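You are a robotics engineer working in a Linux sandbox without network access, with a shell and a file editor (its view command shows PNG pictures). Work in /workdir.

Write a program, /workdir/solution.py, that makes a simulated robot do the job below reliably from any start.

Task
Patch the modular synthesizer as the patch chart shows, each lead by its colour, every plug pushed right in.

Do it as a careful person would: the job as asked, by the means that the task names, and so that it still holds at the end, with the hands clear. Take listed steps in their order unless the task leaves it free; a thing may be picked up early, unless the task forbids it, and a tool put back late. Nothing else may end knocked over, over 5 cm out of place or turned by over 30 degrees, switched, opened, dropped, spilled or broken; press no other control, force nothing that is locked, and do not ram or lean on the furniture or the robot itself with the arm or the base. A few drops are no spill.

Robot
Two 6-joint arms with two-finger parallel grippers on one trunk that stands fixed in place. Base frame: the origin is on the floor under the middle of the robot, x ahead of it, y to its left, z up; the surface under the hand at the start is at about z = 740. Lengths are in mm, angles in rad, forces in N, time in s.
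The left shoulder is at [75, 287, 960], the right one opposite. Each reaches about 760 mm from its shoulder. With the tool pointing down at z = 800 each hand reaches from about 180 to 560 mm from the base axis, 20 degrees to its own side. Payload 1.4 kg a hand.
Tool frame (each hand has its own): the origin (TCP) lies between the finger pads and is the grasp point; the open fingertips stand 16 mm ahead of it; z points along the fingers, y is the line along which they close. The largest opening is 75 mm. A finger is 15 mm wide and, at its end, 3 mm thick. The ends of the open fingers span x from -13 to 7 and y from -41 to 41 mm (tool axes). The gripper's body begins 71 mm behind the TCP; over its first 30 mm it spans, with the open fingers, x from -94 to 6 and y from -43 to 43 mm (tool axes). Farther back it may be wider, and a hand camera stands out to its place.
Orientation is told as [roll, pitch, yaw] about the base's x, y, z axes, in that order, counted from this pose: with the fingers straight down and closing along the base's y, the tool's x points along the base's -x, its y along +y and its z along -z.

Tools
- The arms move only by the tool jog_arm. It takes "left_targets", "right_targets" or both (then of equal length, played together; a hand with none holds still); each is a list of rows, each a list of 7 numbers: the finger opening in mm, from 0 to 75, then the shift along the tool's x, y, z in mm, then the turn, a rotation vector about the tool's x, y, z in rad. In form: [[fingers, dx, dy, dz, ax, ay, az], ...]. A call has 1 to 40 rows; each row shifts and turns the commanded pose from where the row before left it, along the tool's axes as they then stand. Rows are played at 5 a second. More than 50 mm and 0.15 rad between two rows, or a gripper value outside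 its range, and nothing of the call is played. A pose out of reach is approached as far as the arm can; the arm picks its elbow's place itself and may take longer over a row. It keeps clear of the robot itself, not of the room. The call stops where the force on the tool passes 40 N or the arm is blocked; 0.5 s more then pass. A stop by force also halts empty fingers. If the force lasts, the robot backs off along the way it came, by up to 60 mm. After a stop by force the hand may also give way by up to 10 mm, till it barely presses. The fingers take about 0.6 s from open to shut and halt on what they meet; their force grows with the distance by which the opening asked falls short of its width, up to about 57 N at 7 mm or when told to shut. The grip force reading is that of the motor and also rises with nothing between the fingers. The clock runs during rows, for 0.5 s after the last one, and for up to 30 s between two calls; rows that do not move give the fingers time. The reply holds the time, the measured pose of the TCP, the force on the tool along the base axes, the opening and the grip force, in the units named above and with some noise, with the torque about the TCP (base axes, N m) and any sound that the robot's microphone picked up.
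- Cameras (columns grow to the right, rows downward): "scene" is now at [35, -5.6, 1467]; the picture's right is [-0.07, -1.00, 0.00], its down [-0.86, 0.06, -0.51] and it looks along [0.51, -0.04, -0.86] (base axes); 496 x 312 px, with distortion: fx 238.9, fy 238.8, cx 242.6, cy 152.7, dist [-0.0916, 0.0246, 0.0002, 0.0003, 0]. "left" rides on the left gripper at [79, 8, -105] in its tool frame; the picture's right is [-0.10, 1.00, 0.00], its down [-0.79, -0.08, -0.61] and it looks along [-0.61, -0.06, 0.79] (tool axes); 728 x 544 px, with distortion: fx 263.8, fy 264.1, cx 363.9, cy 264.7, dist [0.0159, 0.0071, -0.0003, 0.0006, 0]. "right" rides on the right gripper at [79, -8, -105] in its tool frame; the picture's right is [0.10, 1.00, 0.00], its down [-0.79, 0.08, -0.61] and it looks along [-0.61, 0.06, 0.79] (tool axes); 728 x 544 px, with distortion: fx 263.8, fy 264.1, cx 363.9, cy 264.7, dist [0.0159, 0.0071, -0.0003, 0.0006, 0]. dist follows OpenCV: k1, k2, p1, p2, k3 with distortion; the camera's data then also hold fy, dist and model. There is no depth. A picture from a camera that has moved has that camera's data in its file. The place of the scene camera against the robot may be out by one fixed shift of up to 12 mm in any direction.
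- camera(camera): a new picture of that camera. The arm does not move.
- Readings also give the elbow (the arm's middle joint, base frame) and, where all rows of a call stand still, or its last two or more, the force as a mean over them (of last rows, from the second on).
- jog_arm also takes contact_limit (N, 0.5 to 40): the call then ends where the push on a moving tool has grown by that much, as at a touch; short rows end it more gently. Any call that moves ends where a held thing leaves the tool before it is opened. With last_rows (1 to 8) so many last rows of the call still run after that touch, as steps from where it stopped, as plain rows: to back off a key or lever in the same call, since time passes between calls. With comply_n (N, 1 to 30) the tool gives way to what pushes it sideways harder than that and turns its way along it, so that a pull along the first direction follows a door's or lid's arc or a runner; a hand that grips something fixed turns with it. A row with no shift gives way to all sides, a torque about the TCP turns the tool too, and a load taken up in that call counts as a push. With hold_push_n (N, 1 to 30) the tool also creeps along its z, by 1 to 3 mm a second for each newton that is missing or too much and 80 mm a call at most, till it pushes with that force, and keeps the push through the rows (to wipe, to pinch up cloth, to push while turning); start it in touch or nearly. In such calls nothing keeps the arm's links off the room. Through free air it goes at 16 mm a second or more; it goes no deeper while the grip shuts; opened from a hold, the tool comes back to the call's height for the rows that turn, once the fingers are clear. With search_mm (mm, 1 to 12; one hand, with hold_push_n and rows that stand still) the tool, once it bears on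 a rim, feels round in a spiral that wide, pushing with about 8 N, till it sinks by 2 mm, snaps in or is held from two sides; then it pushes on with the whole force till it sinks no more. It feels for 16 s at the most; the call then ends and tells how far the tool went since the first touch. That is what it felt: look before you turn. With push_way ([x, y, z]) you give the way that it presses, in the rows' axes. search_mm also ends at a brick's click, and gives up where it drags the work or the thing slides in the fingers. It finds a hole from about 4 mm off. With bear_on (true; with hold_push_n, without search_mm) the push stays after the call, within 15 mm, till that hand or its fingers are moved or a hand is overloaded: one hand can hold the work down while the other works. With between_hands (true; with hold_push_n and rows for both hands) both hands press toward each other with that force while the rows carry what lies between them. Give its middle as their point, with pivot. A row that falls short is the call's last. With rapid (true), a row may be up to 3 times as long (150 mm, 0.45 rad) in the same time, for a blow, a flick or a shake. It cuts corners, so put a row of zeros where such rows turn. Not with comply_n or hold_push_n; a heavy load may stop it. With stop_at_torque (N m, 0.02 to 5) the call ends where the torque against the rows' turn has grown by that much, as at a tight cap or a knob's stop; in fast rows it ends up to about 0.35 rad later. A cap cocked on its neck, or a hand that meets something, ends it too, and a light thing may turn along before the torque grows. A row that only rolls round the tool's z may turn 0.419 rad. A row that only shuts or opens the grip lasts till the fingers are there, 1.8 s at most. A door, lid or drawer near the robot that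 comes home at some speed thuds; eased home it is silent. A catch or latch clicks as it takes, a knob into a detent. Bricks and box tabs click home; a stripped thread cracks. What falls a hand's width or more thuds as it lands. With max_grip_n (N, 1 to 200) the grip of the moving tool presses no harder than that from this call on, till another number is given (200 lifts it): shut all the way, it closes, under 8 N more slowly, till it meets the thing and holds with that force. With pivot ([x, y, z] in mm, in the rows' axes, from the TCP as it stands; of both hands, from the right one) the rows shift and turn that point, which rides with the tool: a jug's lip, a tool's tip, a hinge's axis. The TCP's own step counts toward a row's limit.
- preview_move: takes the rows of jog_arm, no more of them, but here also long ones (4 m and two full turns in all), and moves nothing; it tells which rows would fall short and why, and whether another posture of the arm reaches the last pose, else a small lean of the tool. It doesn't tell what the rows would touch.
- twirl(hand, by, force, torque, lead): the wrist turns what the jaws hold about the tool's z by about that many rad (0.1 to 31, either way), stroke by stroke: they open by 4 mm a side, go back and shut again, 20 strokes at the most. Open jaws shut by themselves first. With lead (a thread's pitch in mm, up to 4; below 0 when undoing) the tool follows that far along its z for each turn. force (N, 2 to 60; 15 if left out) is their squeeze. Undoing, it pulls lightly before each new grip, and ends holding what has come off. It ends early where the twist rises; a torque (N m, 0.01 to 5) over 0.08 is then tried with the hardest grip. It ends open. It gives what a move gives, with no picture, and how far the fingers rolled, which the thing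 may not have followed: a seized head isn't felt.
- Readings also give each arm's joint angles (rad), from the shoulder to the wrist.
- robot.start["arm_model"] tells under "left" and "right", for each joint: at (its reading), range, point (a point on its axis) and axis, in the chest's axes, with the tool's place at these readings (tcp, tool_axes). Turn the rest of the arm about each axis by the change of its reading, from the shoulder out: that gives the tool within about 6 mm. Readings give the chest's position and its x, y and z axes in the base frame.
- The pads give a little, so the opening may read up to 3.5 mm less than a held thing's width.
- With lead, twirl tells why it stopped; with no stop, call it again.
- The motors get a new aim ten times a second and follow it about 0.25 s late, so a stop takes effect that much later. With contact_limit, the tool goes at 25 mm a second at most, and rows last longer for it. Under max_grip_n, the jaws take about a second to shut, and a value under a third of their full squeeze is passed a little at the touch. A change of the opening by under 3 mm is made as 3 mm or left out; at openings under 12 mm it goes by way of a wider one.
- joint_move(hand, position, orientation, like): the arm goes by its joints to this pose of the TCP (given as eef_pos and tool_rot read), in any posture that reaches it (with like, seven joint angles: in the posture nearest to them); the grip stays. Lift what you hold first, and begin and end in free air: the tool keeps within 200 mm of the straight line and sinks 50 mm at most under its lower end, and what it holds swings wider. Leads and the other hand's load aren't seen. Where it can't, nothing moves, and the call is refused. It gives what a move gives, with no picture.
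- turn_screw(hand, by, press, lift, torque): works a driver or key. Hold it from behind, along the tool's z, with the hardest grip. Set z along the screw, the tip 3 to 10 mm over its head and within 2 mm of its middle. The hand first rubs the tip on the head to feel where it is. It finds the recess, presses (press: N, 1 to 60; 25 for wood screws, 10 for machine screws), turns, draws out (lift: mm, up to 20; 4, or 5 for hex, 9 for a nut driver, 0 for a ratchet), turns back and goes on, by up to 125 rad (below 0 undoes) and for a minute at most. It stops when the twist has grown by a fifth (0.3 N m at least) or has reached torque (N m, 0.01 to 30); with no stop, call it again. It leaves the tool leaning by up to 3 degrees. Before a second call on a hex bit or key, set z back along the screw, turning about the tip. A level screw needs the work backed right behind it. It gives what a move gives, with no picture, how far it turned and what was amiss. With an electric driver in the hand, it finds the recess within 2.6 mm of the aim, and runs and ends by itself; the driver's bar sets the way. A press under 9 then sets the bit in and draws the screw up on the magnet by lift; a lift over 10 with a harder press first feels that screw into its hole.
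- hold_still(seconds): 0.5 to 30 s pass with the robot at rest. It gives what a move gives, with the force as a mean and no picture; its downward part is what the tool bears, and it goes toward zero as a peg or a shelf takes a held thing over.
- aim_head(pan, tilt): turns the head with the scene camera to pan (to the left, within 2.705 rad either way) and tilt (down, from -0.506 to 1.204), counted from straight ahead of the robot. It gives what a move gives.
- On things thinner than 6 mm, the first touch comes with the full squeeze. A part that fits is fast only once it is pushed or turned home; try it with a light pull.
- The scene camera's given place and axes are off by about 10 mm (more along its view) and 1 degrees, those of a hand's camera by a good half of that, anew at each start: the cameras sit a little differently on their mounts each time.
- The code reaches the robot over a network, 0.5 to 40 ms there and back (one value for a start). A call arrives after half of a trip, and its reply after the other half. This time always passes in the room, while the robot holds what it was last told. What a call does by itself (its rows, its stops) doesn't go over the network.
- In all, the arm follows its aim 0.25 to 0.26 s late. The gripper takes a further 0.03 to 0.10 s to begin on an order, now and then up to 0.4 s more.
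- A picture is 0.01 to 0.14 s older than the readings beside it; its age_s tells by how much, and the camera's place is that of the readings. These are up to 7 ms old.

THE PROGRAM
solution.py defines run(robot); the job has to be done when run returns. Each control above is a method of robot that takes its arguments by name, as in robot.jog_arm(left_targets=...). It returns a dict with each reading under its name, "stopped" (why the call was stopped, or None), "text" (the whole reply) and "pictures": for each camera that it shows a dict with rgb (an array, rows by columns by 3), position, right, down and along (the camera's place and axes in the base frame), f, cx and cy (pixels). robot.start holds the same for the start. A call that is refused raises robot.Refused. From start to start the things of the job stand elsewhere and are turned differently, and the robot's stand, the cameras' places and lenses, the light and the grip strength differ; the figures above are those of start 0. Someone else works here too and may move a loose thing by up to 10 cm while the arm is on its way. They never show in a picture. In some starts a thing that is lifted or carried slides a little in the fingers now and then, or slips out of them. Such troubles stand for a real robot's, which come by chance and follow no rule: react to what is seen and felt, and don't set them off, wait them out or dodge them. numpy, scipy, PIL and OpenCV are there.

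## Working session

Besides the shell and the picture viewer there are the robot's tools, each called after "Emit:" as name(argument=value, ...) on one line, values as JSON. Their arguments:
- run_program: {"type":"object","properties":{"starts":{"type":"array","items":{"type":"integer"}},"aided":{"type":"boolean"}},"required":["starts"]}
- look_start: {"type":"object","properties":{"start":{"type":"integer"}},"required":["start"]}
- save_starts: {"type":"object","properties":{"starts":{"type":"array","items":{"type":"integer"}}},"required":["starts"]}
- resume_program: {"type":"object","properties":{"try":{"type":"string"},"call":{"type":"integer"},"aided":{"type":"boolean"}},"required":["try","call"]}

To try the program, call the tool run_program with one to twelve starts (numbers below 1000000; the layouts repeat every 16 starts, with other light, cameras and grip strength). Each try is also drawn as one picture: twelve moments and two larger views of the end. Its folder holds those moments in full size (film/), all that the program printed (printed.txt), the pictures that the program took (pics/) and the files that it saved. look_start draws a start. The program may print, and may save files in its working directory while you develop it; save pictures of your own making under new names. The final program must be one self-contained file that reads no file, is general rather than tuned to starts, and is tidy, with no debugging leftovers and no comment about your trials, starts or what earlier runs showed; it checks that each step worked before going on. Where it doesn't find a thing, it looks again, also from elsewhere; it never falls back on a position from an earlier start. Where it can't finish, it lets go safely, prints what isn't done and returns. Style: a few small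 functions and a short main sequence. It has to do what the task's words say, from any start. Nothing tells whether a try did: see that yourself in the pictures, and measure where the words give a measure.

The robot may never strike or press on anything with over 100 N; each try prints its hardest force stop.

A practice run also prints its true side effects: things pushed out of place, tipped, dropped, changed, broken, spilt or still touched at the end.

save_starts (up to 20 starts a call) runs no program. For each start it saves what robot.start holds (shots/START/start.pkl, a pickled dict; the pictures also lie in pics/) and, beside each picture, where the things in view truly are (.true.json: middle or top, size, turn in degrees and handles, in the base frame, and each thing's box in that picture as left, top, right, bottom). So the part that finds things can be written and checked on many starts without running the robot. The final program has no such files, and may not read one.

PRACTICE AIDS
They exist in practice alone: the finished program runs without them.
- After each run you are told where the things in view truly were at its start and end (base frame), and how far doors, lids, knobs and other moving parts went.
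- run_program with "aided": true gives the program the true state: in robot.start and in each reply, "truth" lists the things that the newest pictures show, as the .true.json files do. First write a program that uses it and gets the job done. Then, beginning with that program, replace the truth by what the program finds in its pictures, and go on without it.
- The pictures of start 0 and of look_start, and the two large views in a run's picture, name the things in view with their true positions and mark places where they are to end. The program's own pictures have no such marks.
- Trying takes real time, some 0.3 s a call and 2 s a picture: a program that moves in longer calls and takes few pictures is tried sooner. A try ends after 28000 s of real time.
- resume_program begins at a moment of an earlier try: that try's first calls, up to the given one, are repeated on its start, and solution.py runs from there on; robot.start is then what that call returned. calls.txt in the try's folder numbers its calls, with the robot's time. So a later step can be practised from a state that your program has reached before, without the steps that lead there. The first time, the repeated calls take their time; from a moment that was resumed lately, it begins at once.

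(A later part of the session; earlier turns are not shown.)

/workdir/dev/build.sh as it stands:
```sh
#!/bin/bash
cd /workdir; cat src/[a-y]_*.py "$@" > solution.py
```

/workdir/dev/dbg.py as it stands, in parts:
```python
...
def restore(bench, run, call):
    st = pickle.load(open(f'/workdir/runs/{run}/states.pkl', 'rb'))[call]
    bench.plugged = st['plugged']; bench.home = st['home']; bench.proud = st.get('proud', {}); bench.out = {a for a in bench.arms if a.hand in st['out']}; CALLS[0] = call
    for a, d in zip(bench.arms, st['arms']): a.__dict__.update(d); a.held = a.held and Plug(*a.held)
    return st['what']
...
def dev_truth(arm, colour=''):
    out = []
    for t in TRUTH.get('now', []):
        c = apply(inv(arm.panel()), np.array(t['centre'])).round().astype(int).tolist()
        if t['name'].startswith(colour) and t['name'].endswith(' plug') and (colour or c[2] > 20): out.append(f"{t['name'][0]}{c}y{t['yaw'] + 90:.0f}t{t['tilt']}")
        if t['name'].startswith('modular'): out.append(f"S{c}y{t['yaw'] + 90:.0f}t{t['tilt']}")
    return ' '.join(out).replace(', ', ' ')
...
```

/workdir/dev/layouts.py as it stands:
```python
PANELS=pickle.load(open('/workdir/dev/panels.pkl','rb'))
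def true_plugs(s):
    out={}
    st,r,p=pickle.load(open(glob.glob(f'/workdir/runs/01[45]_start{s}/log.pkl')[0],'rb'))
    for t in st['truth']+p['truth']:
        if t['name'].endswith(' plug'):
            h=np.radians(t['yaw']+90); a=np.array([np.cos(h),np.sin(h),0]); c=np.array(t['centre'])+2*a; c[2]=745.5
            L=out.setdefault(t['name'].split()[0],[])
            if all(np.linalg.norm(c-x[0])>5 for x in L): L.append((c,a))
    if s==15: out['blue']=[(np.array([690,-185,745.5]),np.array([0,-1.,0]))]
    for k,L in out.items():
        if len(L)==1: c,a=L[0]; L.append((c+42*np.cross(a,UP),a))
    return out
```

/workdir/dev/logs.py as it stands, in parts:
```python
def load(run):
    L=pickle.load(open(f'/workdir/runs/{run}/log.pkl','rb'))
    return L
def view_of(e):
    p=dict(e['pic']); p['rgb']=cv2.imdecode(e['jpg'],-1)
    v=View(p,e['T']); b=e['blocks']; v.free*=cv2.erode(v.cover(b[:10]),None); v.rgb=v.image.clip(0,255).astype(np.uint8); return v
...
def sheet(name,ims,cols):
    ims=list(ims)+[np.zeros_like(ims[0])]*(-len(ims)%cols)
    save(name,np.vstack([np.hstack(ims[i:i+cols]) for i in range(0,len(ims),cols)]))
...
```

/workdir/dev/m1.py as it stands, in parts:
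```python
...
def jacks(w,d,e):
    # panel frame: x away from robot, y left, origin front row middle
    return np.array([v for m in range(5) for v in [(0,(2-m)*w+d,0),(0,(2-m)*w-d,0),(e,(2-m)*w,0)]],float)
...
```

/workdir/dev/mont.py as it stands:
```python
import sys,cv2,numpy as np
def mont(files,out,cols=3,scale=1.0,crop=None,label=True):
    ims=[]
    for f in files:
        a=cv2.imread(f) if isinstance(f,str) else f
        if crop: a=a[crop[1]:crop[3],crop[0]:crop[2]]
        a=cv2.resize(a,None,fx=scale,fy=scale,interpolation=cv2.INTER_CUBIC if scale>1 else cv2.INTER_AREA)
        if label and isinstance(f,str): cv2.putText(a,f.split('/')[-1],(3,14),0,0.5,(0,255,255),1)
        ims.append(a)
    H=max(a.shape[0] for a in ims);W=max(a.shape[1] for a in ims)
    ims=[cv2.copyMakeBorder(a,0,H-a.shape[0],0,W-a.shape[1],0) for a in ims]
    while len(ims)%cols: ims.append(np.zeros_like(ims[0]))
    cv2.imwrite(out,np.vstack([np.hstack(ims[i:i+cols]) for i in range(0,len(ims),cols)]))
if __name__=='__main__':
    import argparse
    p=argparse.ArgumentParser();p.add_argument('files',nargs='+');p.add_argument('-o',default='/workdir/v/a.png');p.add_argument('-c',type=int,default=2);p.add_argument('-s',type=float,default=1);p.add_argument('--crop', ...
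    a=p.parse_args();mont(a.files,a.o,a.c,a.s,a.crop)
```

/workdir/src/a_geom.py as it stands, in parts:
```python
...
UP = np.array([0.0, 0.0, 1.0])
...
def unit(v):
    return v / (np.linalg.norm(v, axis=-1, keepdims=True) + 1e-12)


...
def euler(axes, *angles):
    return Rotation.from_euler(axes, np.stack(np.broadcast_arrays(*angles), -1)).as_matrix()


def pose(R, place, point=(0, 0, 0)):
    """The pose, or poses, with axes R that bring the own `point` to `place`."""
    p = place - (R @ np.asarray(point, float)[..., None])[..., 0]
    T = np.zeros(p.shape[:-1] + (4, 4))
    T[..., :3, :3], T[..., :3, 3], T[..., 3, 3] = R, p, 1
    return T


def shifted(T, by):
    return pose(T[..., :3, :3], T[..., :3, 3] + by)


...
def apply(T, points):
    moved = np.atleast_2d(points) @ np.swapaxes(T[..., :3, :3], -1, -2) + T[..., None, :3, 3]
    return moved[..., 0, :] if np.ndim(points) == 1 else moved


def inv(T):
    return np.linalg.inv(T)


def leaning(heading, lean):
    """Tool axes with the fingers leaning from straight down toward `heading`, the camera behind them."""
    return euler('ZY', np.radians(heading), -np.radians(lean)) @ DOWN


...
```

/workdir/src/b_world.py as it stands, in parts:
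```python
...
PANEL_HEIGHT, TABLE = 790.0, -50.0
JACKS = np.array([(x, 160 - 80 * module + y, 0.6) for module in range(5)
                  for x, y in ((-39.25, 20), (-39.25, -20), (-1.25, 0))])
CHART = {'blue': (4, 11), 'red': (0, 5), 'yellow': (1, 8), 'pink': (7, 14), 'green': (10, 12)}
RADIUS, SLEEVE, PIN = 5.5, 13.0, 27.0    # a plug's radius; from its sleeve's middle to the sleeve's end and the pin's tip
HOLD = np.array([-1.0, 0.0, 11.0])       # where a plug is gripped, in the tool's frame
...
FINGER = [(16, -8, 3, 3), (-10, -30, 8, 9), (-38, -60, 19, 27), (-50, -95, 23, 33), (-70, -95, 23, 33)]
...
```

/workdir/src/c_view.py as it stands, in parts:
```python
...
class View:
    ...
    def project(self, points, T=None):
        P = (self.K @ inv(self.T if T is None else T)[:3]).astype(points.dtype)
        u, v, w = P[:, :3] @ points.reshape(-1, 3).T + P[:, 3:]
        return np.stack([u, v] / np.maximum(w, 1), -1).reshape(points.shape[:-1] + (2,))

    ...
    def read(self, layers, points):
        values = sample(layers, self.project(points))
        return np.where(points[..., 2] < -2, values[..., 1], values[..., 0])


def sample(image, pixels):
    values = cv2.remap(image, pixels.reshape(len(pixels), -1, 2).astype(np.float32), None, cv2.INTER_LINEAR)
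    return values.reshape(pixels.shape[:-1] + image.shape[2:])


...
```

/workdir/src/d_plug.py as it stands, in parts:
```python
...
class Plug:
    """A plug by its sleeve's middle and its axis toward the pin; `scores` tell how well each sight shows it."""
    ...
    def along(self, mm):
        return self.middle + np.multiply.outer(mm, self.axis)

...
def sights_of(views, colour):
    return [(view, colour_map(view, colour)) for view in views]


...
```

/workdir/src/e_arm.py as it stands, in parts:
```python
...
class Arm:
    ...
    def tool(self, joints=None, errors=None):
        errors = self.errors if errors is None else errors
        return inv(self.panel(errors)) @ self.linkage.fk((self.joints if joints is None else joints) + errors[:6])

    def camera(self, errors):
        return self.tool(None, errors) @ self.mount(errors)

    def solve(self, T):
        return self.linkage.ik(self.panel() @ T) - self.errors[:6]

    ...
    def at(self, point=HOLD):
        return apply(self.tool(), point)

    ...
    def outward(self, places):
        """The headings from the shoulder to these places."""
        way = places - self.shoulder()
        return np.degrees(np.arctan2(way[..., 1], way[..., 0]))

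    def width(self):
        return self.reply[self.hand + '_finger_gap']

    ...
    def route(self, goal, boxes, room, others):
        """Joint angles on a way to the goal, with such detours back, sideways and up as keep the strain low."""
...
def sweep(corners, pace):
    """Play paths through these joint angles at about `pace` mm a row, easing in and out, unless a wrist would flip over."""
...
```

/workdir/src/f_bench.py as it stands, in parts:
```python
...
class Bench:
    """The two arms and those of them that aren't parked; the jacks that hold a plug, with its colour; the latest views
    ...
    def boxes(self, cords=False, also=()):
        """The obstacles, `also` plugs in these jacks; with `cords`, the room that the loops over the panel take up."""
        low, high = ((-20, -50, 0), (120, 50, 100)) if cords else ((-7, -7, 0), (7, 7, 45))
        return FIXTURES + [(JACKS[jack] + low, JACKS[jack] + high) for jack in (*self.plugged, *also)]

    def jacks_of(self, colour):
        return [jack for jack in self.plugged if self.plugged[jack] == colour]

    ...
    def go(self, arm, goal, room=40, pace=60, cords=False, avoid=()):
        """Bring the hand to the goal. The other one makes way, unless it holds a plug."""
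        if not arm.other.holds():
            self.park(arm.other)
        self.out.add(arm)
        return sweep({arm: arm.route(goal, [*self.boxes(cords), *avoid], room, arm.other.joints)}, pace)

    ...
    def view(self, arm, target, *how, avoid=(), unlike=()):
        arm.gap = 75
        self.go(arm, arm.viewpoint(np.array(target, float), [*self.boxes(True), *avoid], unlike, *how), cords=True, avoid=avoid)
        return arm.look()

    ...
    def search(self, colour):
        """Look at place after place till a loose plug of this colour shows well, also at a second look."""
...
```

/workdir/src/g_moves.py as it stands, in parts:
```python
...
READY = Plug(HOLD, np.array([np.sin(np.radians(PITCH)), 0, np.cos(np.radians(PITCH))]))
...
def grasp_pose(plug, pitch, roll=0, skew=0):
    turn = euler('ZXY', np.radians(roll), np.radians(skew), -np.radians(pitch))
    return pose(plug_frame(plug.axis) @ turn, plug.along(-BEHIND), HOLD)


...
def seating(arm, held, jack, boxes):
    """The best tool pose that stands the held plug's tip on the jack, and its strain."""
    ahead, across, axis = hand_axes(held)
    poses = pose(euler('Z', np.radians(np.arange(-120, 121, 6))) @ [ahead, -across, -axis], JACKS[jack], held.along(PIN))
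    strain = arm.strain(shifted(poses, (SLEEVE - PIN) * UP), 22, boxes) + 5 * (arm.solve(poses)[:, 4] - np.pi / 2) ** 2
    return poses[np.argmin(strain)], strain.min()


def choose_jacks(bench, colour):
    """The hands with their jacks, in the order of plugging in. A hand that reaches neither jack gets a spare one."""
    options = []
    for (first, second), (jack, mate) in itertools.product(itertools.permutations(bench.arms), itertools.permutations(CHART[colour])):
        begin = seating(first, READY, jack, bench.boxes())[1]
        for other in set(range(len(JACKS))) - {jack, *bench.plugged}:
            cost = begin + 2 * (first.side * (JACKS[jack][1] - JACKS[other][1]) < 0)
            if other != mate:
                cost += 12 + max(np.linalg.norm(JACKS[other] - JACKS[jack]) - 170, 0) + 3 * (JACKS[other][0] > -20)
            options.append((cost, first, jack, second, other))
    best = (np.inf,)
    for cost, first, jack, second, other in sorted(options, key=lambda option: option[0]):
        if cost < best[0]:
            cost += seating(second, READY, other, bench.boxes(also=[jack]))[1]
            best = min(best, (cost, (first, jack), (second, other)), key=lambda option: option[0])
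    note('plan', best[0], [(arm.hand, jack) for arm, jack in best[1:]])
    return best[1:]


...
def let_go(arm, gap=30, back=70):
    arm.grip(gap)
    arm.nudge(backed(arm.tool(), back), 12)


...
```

```bash
cd /workdir && cat > dev/x4.py <<'E'

def run(robot):
    bench = Bench(robot); start = robot.start
    restore(bench, '033_start4', 409)
    r = robot.hold_still(seconds=0.5)
    for a in bench.arms: a.read(r); a.aim = a.joints
    L = bench.arms[0]; n = [0]
    def snap():
        p = robot.camera(camera='scene'); q = robot.camera(camera='left')
        a = cv2.resize(p['pictures']['scene']['rgb'][60:260, 90:340], (680, 544)); b = q['pictures']['left']['rgb'][::-1, ::-1]
        cv2.imwrite(f'g{n[0]}.png', np.hstack([a, b])[..., ::-1]); n[0] += 1
        print(n[0], L.at(), L.width(), dev_truth(L, 'red'))
    snap()
    place = np.array([-140, np.clip(L.at()[1], -150, 150), TABLE + 22])
    bench.go(L, pose(leaning(L.outward(place), 35), place, HOLD), 25, 30); snap()
    let_go(L, 60); snap()
    L.gap = 75
    way = L.route(L.tool(L.parked), bench.boxes(True), 40, L.other.joints)
    for part in np.array_split(way, 3):
        sweep({L: part}, 60); snap()
E
dev/build.sh dev/x4.py dev/dbg.py
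```

```text
(no output)
```

Emit:
resume_program(try="033_start4", call=455, aided=true)

```text
start 4: the program ran to its end; ended at 1328 s after 20 calls; force stops 1, the hardest at 216 N; side effects: none; picture: runs/035_start4/film.png
truly, at the start (base frame, mm): red patch lead middle [412.0, 19.0, 743.0]; red plug middle [405.0, -77.0, 745.0], turned 163.0 degrees; red plug middle [365.0, -65.0, 745.0], turned 164.0 degrees; yellow patch lead middle [339.0, 203.0, 743.0]; yellow plug middle [352.0, 299.0, 745.0], turned -20.0 degrees; yellow plug middle [391.0, 284.0, 745.0], turned -20.0 degrees; blue patch lead middle [698.0, -86.0, 743.0]; blue plug middle [683.0, -184.0, 745.0], turned 155.0 degrees; green patch lead middle [376.0, 103.0, 743.0]; green plug middle [381.0, 200.0, 745.0], turned -15.0 degrees; green plug middle [421.0, 189.0, 745.0], turned -15.0 degrees; pink patch lead middle [505.0, -181.0, 743.0]; pink plug middle [469.0, -271.0, 745.0], turned 146.0 degrees; pink plug middle [434.0, -248.0, 745.0], turned 146.0 degrees; roller cap middle [310.0, 346.0, 746.0], turned -90.0 degrees; modular synthesizer middle [539.0, 2.0, 770.0], turned -90.0 degrees
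truly, at the end (base frame, mm): red patch lead middle [424.0, 185.0, 791.0]; red plug middle [411.0, 187.0, 754.0], turned 114.0 degrees; red plug middle [498.0, 182.0, 801.0], turned 5.0 degrees; yellow patch lead middle [339.0, 203.0, 743.0]; yellow plug middle [352.0, 299.0, 745.0], turned -20.0 degrees; yellow plug middle [391.0, 284.0, 745.0], turned -20.0 degrees; blue patch lead middle [503.0, -15.0, 869.0]; blue plug middle [538.0, -78.0, 801.0], turned 55.0 degrees; blue plug middle [499.0, 62.0, 801.0], turned -144.0 degrees; green patch lead middle [377.0, 103.0, 743.0]; green plug middle [381.0, 200.0, 746.0], turned -16.0 degrees; green plug middle [427.0, 189.0, 745.0], turned -18.0 degrees; pink patch lead middle [505.0, -181.0, 743.0]; pink plug middle [469.0, -271.0, 745.0], turned 146.0 degrees; pink plug middle [434.0, -248.0, 745.0], turned 146.0 degrees; speed knob middle [308.0, 515.0, 748.0], turned -40.0 degrees
1 [-58.  176.8  65.6] 9.5 r[-58 183 60]y113t12 r[-36 180 10]y95t0 S[3 1 -21]y0t0
2 [-131.   147.7  -17.4] 9.6 r[-133 153 -21]y149t23 r[-36 180 10]y96t1 S[3 1 -21]y0t0
3 [-145.9  155.3   58.8] 59.5 r[-154 149 57]y122t29 r[-38 181 10]y96t6
4 [-143.1  266.7  239.8] 75.0 r[-123 186 -37]y204t58 r[-36 180 10]y95t1
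5 [-235.4  430.3  262.2] 75.0 r[-123 186 -37]y204t58 r[-36 180 10]y95t1
6 [-326.4  489.2  212.8] 75.0 r[-123 186 -37]y204t58 r[-36 180 10]y95t1
real s 23 cpu 2
```

```bash
cd /workdir && python -c "
import cv2,numpy as np
ims=[cv2.convertScaleAbs(cv2.imread(f'runs/035_start4/g{g}.png'),alpha=1.5) for g in (0,1,2)]
cv2.imwrite('v/a.png',cv2.resize(np.vstack(ims),None,fx=0.8,fy=0.8,interpolation=cv2.INTER_AREA))"
```

```text
(no output)
```

View /workdir/v/a.png

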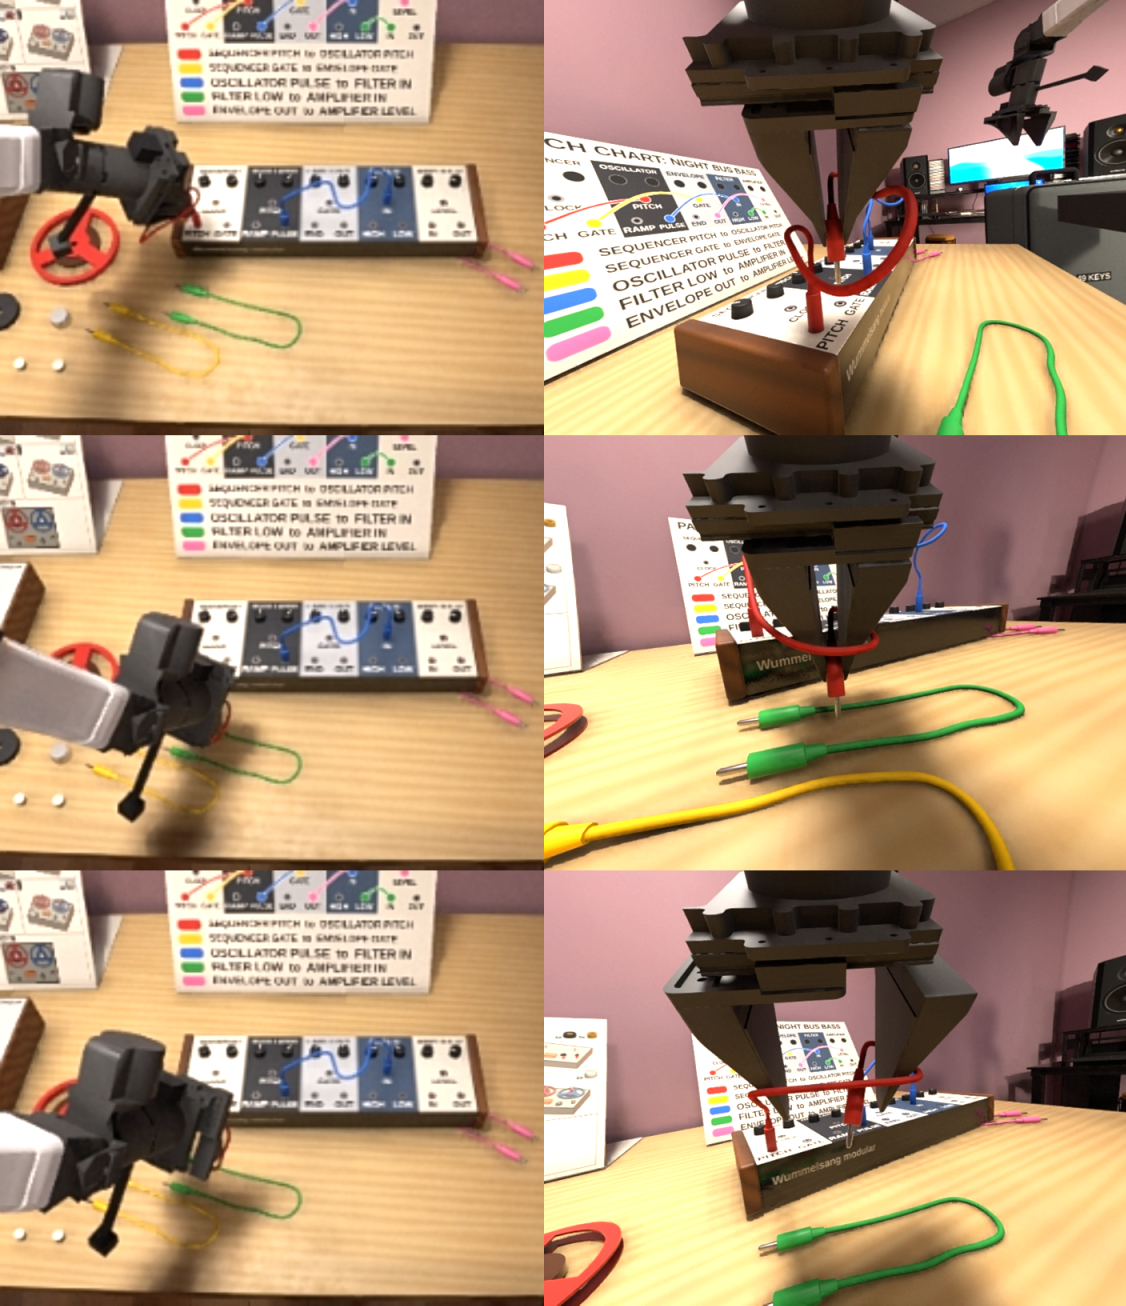

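```bash
cd /workdir
cat dev/lib.py; cat dev/m35.py; python - <<'E'
import re
p='/workdir/src/b_world.py'; s=open(p).read()
s=s.replace("CHART = {'blue': (4, 11), 'red': (0, 5), 'yellow': (1, 8), 'pink': (7, 14), 'green': (10, 12)}",
"# Each lead's jacks. In this order, no plug in the front row stands in the way of a later one in the back row.\nCHART = {'red': (0, 5), 'yellow': (1, 8), 'blue': (4, 11), 'pink': (7, 14), 'green': (10, 12)}")
open(p,'w').write(s)
p='/workdir/src/g_moves.py'; s=open(p).read()
s=s.replace("""    poses = pose(euler('Z', np.radians(np.arange(-120, 121, 6))) @ [ahead, -across, -axis], JACKS[jack], held.along(PIN))
    strain = arm.strain(shifted(poses, (SLEEVE - PIN) * UP), 22, boxes) + 5 * (arm.solve(poses)[:, 4] - np.pi / 2) ** 2
""","""    headings = np.radians(np.arange(-120, 121, 6))
    poses = pose(euler('Z', headings) @ [ahead, -across, -axis], JACKS[jack], held.along(PIN))
    strain = arm.strain(shifted(poses, (SLEEVE - PIN) * UP), 22, boxes) + 5 * (arm.solve(poses)[:, 4] - np.pi / 2) ** 2 + headings ** 4 * 2
""")
s=s.replace("cost = begin + 2 * (first.side","cost = begin + 12 * (first.side")
open(p,'w').write(s)
E
cat > dev/m36.py <<'E'
exec(open('/workdir/dev/lib.py').read()); exec(open('/workdir/dev/layouts.py').read())
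class R: start=pickle.load(open('/workdir/shots/0/start.pkl','rb'))
def note(*a): pass
for s in range(16):
    b=Bench(R)
    for a in b.arms: a.given_panel=PANELS[s]
    out=[]
    for c in CHART:
        plan=choose_jacks(b,c); t=[]
        for arm,j in plan:
            T,st=seating(arm,READY,j,b.boxes()); b.plugged[j]=c
            t.append(f"{arm.hand[0].upper()}{j}@{np.degrees(np.arctan2(T[1,2],T[0,2])):.0f}"+(f"({st:.0f})" if st>2 else ''))
        for j in b.jacks_of(c): del b.plugged[j]
        for j in CHART[c]: b.plugged[j]=c
        out.append(' '.join(t))
    P=PANELS[s]; print(s,P[:2,3].round(),round(np.degrees(np.arctan2(P[1,0],P[0,0]))),'|',' | '.join(out))
    tp=true_plugs(s); print('     ',' '.join(c[0]+str(apply(inv(P),tp[c][0][0])[:2].round().astype(int).tolist()) for c in tp))
E
python dev/m36.py
```

```text
import glob,pickle,sys,time,os,json
sys.path.insert(0,'/workdir/dev')
for f in sorted(glob.glob('/workdir/src/[a-y]_*.py')): exec(compile(open(f).read(),f,'exec'))
from mont import mont
np.set_printoptions(precision=2,suppress=True,linewidth=170)
exec(open('/workdir/dev/lib.py').read()); exec(open('/workdir/dev/logs.py').read())
import re
def note(*a): pass
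for s in (9,5,2,4,11,0):
    run=f'032_start{s}'; L=load(run)
    for l in open(f'/workdir/runs/{run}/notes.txt'):
        if '===== patch' in l: colour=l.split()[-1]
        m=re.search(r'look#(\d+)',l)
        if m: i=int(m[1])
        if 'standing?' in l:
            j=int(l.split('standing?')[1].split()[0]); e=L[i]; z=[t['centre'][2] for t in e['truth'] if t['name']==colour+' plug' and np.linalg.norm((apply(inv(e['panel']),np.array(t['centre']))-JACKS[j])[:2])<25]
            v=view_of(e); (v,c),=sg=sights_of([v],colour); pl=seated(j).refit(sg,(0.1,1.5,4,0.002,0.03),0)
            ray=unit((JACKS[j]-v.T[:3,3])*[1,1,0]); ac=np.cross(ray,UP); h=np.arange(-3,9,.1)
            base=np.r_[pl.middle[:2],JACKS[j][2]]
            pts=base+np.array([t*ac-np.sqrt(29-t*t)*ray for t in (-3,-1.5,0,1.5,3)])[:,None]+np.outer(h,UP)
            val=sample(c,v.project(pts))[...,0]
            L_=sample(v.log,v.project(pts)).mean(0); g=np.linalg.norm(np.gradient(L_,axis=0),axis=1)
            print(s,j,colour,z,'area',np.round(np.median(9-((val+1)/2).sum(1)*.1),2),'grad',h[g.argmax()].round(1))
0 [536. -40.] -1 | L0@-18 R5@30 | R8@24 L1@0 | R11@18 L4@-30 | R14@12 L7@-30 | R12@18 L10@-36
      r[-102, -220] y[-252, 171] b[165, -43] g[-159, 176] p[-210, -27]
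1 [526. -86.] 0 | L0@-24 R5@30 | R8@24 L1@0 | R11@18 L4@-30 | R14@6 L7@-36 | R12@12 L10@-36
      r[-120, -178] y[-178, 161] b[153, -76] g[-38, 296] p[-214, -80]
2 [494. -38.] 0 | L0@-18 R5@30 | R8@30 L1@0 | R11@24 L4@-30 | R14@12 L7@-36 | R12@18 L10@-36
      r[10, -260] y[-205, 174] b[184, -115] g[-132, 223] p[-149, -163]
3 [525.  36.] 2 | L0@-12 R5@30 | R8@30 L1@0 | R11@24 L4@-24 | R14@18 L7@-30 | R12@18 L10@-36
      r[-68, -293] y[-228, 227] b[26, -269] g[-147, 163] p[-206, -279]
4 [539.   2.] 0 | L0@-12 R5@30 | R8@30 L1@0 | R11@24 L4@-24 | R14@18 L7@-30 | R12@18 L10@-36
      r[-135, -81] y[-186, 299] b[143, -188] g[-157, 200] p[-71, -275]
5 [525. -19.] 0 | L0@-18 R5@30 | R8@30 L1@0 | R11@24 L4@-30 | R14@12 L7@-30 | R12@18 L10@-36
      r[-44, -265] y[-164, 307] b[156, -180] g[-137, 115] p[-205, -125]
6 [538. 114.] 2 | L0@-6 R5@36 | R8@30 L1@0 | L4@-18 R11@30 | R14@24 L7@-24 | R12@24 L10@-30
      r[-35, -350] y[-232, 235] b[145, -138] g[-154, 74] p[-186, -282]
7 [538.  17.] 2 | L0@-18 R5@30 | R8@30 L1@0 | R11@24 L4@-24 | R14@12 L7@-30 | R12@18 L10@-36
      r[-47, -298] y[-243, 181] b[141, -215] g[-176, 65] p[-166, -263]
8 [540. -41.] -5 | L0@-12 R5@30 | R8@30 L1@0 | R11@24 L4@-24 | R14@18 L7@-30 | R12@18 L10@-30
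      r[-100, -188] y[-290, 257] b[147, -7] g[-286, 164] p[-180, -121]
9 [562.  62.] 0 | L0@-6 R5@36 | R8@30 L1@0 | L4@-18 R11@24 | R14@18 L7@-24 | R12@24 L10@-30
      r[-130, -215] y[-275, 193] b[130, -72] g[-162, 224] p[-155, -303]
10 [527.  36.] -5 | L0@-6 R5@36 | R8@36 L1@0 | L4@-18 R11@30 | R14@24 L7@-24 | R12@30 L10@-30
      r[-5, -316] y[-250, 209] b[179, -164] g[-165, 120] p[-156, -300]
11 [513. -44.] -2 | L0@-18 R5@30 | R8@30 L1@0 | R11@24 L4@-30 | R14@12 L7@-30 | R12@18 L10@-36
      r[-45, -272] y[-199, 273] b[172, -190] g[-154, 110] p[-181, -255]
12 [545.  15.] 3 | L0@-18 R5@30 | R8@24 L1@0 | R11@18 L4@-24 | R14@12 L7@-30 | R12@18 L10@-36
      r[-124, -99] y[-251, 150] b[137, -140] g[-155, 136] p[-221, -164]
13 [525. -30.] -2 | L0@-18 R5@30 | R8@30 L1@0 | R11@24 L4@-24 | R14@12 L7@-30 | R12@18 L10@-36
      r[-107, -92] y[-185, 313] b[172, -45] g[-156, 124] p[-110, -273]
14 [487. 326.] 50 | L5@-12 R9@0 | L8@-36 R12@-6 | L11@-42 R12@-6 | L7@-42 R12@-6 | R12@-6 L10@-42
      r[-116, -257] y[-230, 112] b[163, -105] g[-76, 271] p[-186, -53]
15 [541.  29.] 4 | L0@-18 R5@30 | R8@24 L1@0 | R11@24 L4@-24 | R14@12 L7@-30 | R12@18 L10@-36
      r[-57, -275] y[-190, 268] g[-168, 177] p[-154, -305] b[134, -224]
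```

```bash
cd /workdir && cat >> src/d_plug.py <<'E'


def trace_cord(plug, sights, other_end):
    """Points along the plug's cord. Where no sight shows it, it is taken to run toward its other end."""
    gaps = [(view, cv2.distanceTransform(np.uint8(colours[..., 0] < 0), cv2.DIST_L2, 5)) for view, colours in sights]
    draw, points, way = np.random.default_rng(0), [plug.along(-24)], -plug.axis
    for _ in range(15):
        ways = unit(way + 0.4 * draw.normal(size=(400, 3)))
        ahead = points[-1] + ways[:, None] * np.linspace(4, 20, 5)[:, None]
        off = sum(np.minimum(sample(gap, view.project(ahead)), 5).mean(1) for view, gap in gaps)
        way = ways[np.argmin(off - ways @ (way + 2 * unit(other_end - points[-1])))]
        points.append(points[-1] + 10 * way)
    return np.array(points)
E
cat > dev/m37.py <<'E'
exec(open('/workdir/dev/lib.py').read()); exec(open('/workdir/dev/logs.py').read())
import re
ims=[]
def nums(s): return np.array([float(x) for x in s.split()])
def profile(c):
    back=np.interp(-c[...,2],[-z for z,*_ in FINGER],[x for _,x,*_ in FINGER])
    return np.maximum(back-c[...,0],np.abs(c[...,1])-48)
for s in (0,2,4,5,9,11):
    run=f'033_start{s}'; L=load(run); looks=[]; lines=open(f'/workdir/runs/{run}/notes.txt').read().split('\n')
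    for n,l in enumerate(lines):
        if '===== patch' in l: colour=l.split()[-1]
        m=re.search(r'look#(\d+)',l)
        if m: looks.append(int(m[1]))
        m=re.search(r'hanging P\(\[(.*?)\] \[(.*?)\] \[(.*?)\]',l)
        if m: k=len(m[3].split()); plug=Plug(nums(m[1]),unit(nums(m[2]))); idx=looks[-k:]
        m=re.search(r'grasp .*\) \[(.*?)\]',l)
        if m and 'offers' in lines[n-1]:
            ang=nums(m[1]); res=[x for x in lines[n:n+9] if 'down' in x]; gap=res[0].split()[-1] if res else '-'
            V=[view_of(L[i]) for i in idx]; sg=sights_of(V,colour)
            top=[apply(inv(L[idx[0]]['panel']),np.array(t['centre'],float)) for t in L[idx[0]]['truth'] if t['name']==colour+' plug' and t['centre'][2]>1100]
            top=top[0] if top else np.array([-90,0,430.])
            cord=trace_cord(plug,sg,top); G=grasp_pose(plug,*ang); c=apply(inv(G),cord)
            d=profile(c)[2:]
            print(s,colour,idx,ang,'gap',gap,'min d',d.min().round(),'at',c[2+d.argmin()].round(), 'p66',profile(apply(inv(grasp_pose(plug,67,ang[1])),cord))[2:].min().round())
            if len(ims)<24 and (s in(2,4) ) :
                for v in V[-2:]:
                    im=cv2.convertScaleAbs(v.rgb,alpha=1.5)
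                    for p in v.project(cord): cv2.circle(im,tuple(int(x) for x in p),1,(255,255,0),-1)
                    cx,cy=v.project(cord[6]).astype(int); im=cv2.copyMakeBorder(im,200,200,200,200,0)[cy+200-130:cy+200+130,cx+200-80:cx+200+80][::-1,::-1].copy(); cv2.putText(im,gap,(2,14),0,.5,(255,255,0),1); ims.append(im)
sheet('a.png',ims,8)
E
python dev/m37.py
```

```text
0 blue [18, 19] [ 60. -96.   0.] gap 9.6 min d 5.0 at [-100.  -21.  -52.] p66 13.0
0 blue [21, 22] [  60. -144.    0.] gap 9.3 min d 12.0 at [-38.   0.  -6.] p66 17.0
0 blue [26, 27] [ 60. -90.   0.] gap 9.6 min d 6.0 at [-36.   3. -11.] p66 12.0
0 red [39, 40] [ 60. -78.   0.] gap 9.6 min d 9.0 at [-38.   0.  -8.] p66 15.0
2 blue [15, 16, 17] [ 60. 162.   0.] gap 9.6 min d 9.0 at [-37.   2.  -9.] p66 15.0
2 blue [19, 20, 21] [  60. -132.    0.] gap 9.8 min d 12.0 at [-38.   4.  -5.] p66 18.0
2 red [32, 33] [  60. -120.    0.] gap 9.8 min d 5.0 at [-36.   5. -10.] p66 12.0
2 red [41, 42, 43] [  60. -114.    0.] gap 0.0 min d -14.0 at [-81.  25. -52.] p66 7.0
2 red [45, 46, 47] [  60. -126.    0.] gap 0.0 min d -7.0 at [-83.  25. -48.] p66 9.0
2 red [49, 50, 51] [  60. -132.    0.] gap 0.0 min d -4.0 at [-85.  25. -48.] p66 12.0
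2 red [53, 54] [  60. -126.    0.] gap 9.8 min d -34.0 at [-25. -10. -37.] p66 -34.0
4 blue [15, 16, 17] [ 60. 138.   0.] gap 9.8 min d 11.0 at [-38.   1.  -7.] p66 17.0
4 blue [19, 20, 21] [ 60. 156.   0.] gap 9.6 min d 11.0 at [-38.  -3.  -7.] p66 16.0
4 blue [25, 26] [ 60. -84.   0.] gap 21.6 min d -20.0 at [-70.  28. -52.] p66 -12.0
4 blue [28, 29] [ 60. -84.   0.] gap 0.0 min d -17.0 at [-73.  30. -48.] p66 -6.0
4 blue [31, 32] [ 60. -78.   0.] gap 23.3 min d -19.0 at [-72.  29. -50.] p66 -10.0
4 blue [34, 35, 36] [ 60. -78.   0.] gap 6.1 min d -21.0 at [-74.  22. -53.] p66 -10.0
4 blue [38, 39] [60.  0.  0.] gap 0.0 min d -20.0 at [-69.   2. -48.] p66 -5.0
4 blue [41, 42, 43] [60. 36.  0.] gap 9.2 min d -18.0 at [-77. -14. -53.] p66 -2.0
4 blue [52, 53] [60. 84.  0.] gap 9.5 min d 6.0 at [-37.  -2. -10.] p66 12.0
4 red [64, 65] [  60. -114.    0.] gap 9.6 min d 10.0 at [-38.  -1.  -8.] p66 16.0
4 red [67, 68] [ 60. 144.   0.] gap 9.8 min d 12.0 at [-38.  -3.  -6.] p66 18.0
4 red [76, 77, 78] [ 60. 138.   0.] gap 9.6 min d 6.0 at [-36.  -6. -10.] p66 12.0
5 blue [15, 16, 17] [ 60. 132.   0.] gap 9.6 min d 14.0 at [-39.  -1.  -4.] p66 20.0
5 blue [19, 20] [ 60. 174.   0.] gap 9.9 min d 10.0 at [-38.  -2.  -7.] p66 16.0
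5 red [31, 32] [  60. -114.    0.] gap 9.6 min d 8.0 at [-37.   1.  -9.] p66 14.0
5 red [34, 35] [ 60. 126.   0.] gap 9.6 min d 18.0 at [-36. -11.   4.] p66 22.0
9 blue [18, 19, 20] [  60. -144.    0.] gap 9.8 min d 11.0 at [-38.  -1.  -7.] p66 17.0
9 blue [22, 23, 24] [  60. -156.    0.] gap 9.5 min d 10.0 at [-38.  -1.  -7.] p66 16.0
9 red [35, 36] [  60. -102.    0.] gap 9.8 min d 12.0 at [-39.  -0.  -6.] p66 18.0
9 red [40, 41] [ 60. 102.   0.] gap 9.8 min d 18.0 at [-39.  -1.   0.] p66 23.0
9 red [45, 46, 47] [ 60. 114.   0.] gap 9.8 min d 0.0 at [-38. -12. -17.] p66 9.0
11 blue [15, 16, 17] [  60. -156.    0.] gap 9.6 min d 0.0 at [-41.   4. -20.] p66 9.0
11 blue [19, 20] [  60. -180.    0.] gap 9.6 min d 11.0 at [-38.  -1.  -7.] p66 17.0
11 blue [24, 25] [ 60. -84.   0.] gap 9.6 min d 9.0 at [-38.   3.  -8.] p66 15.0
11 red [36, 37] [ 60. -90.   0.] gap 9.6 min d 9.0 at [-38.  -1.  -8.] p66 15.0
11 red [39, 40, 41] [ 60. 102.   0.] gap 9.6 min d 8.0 at [-34. -12.  -5.] p66 13.0
```

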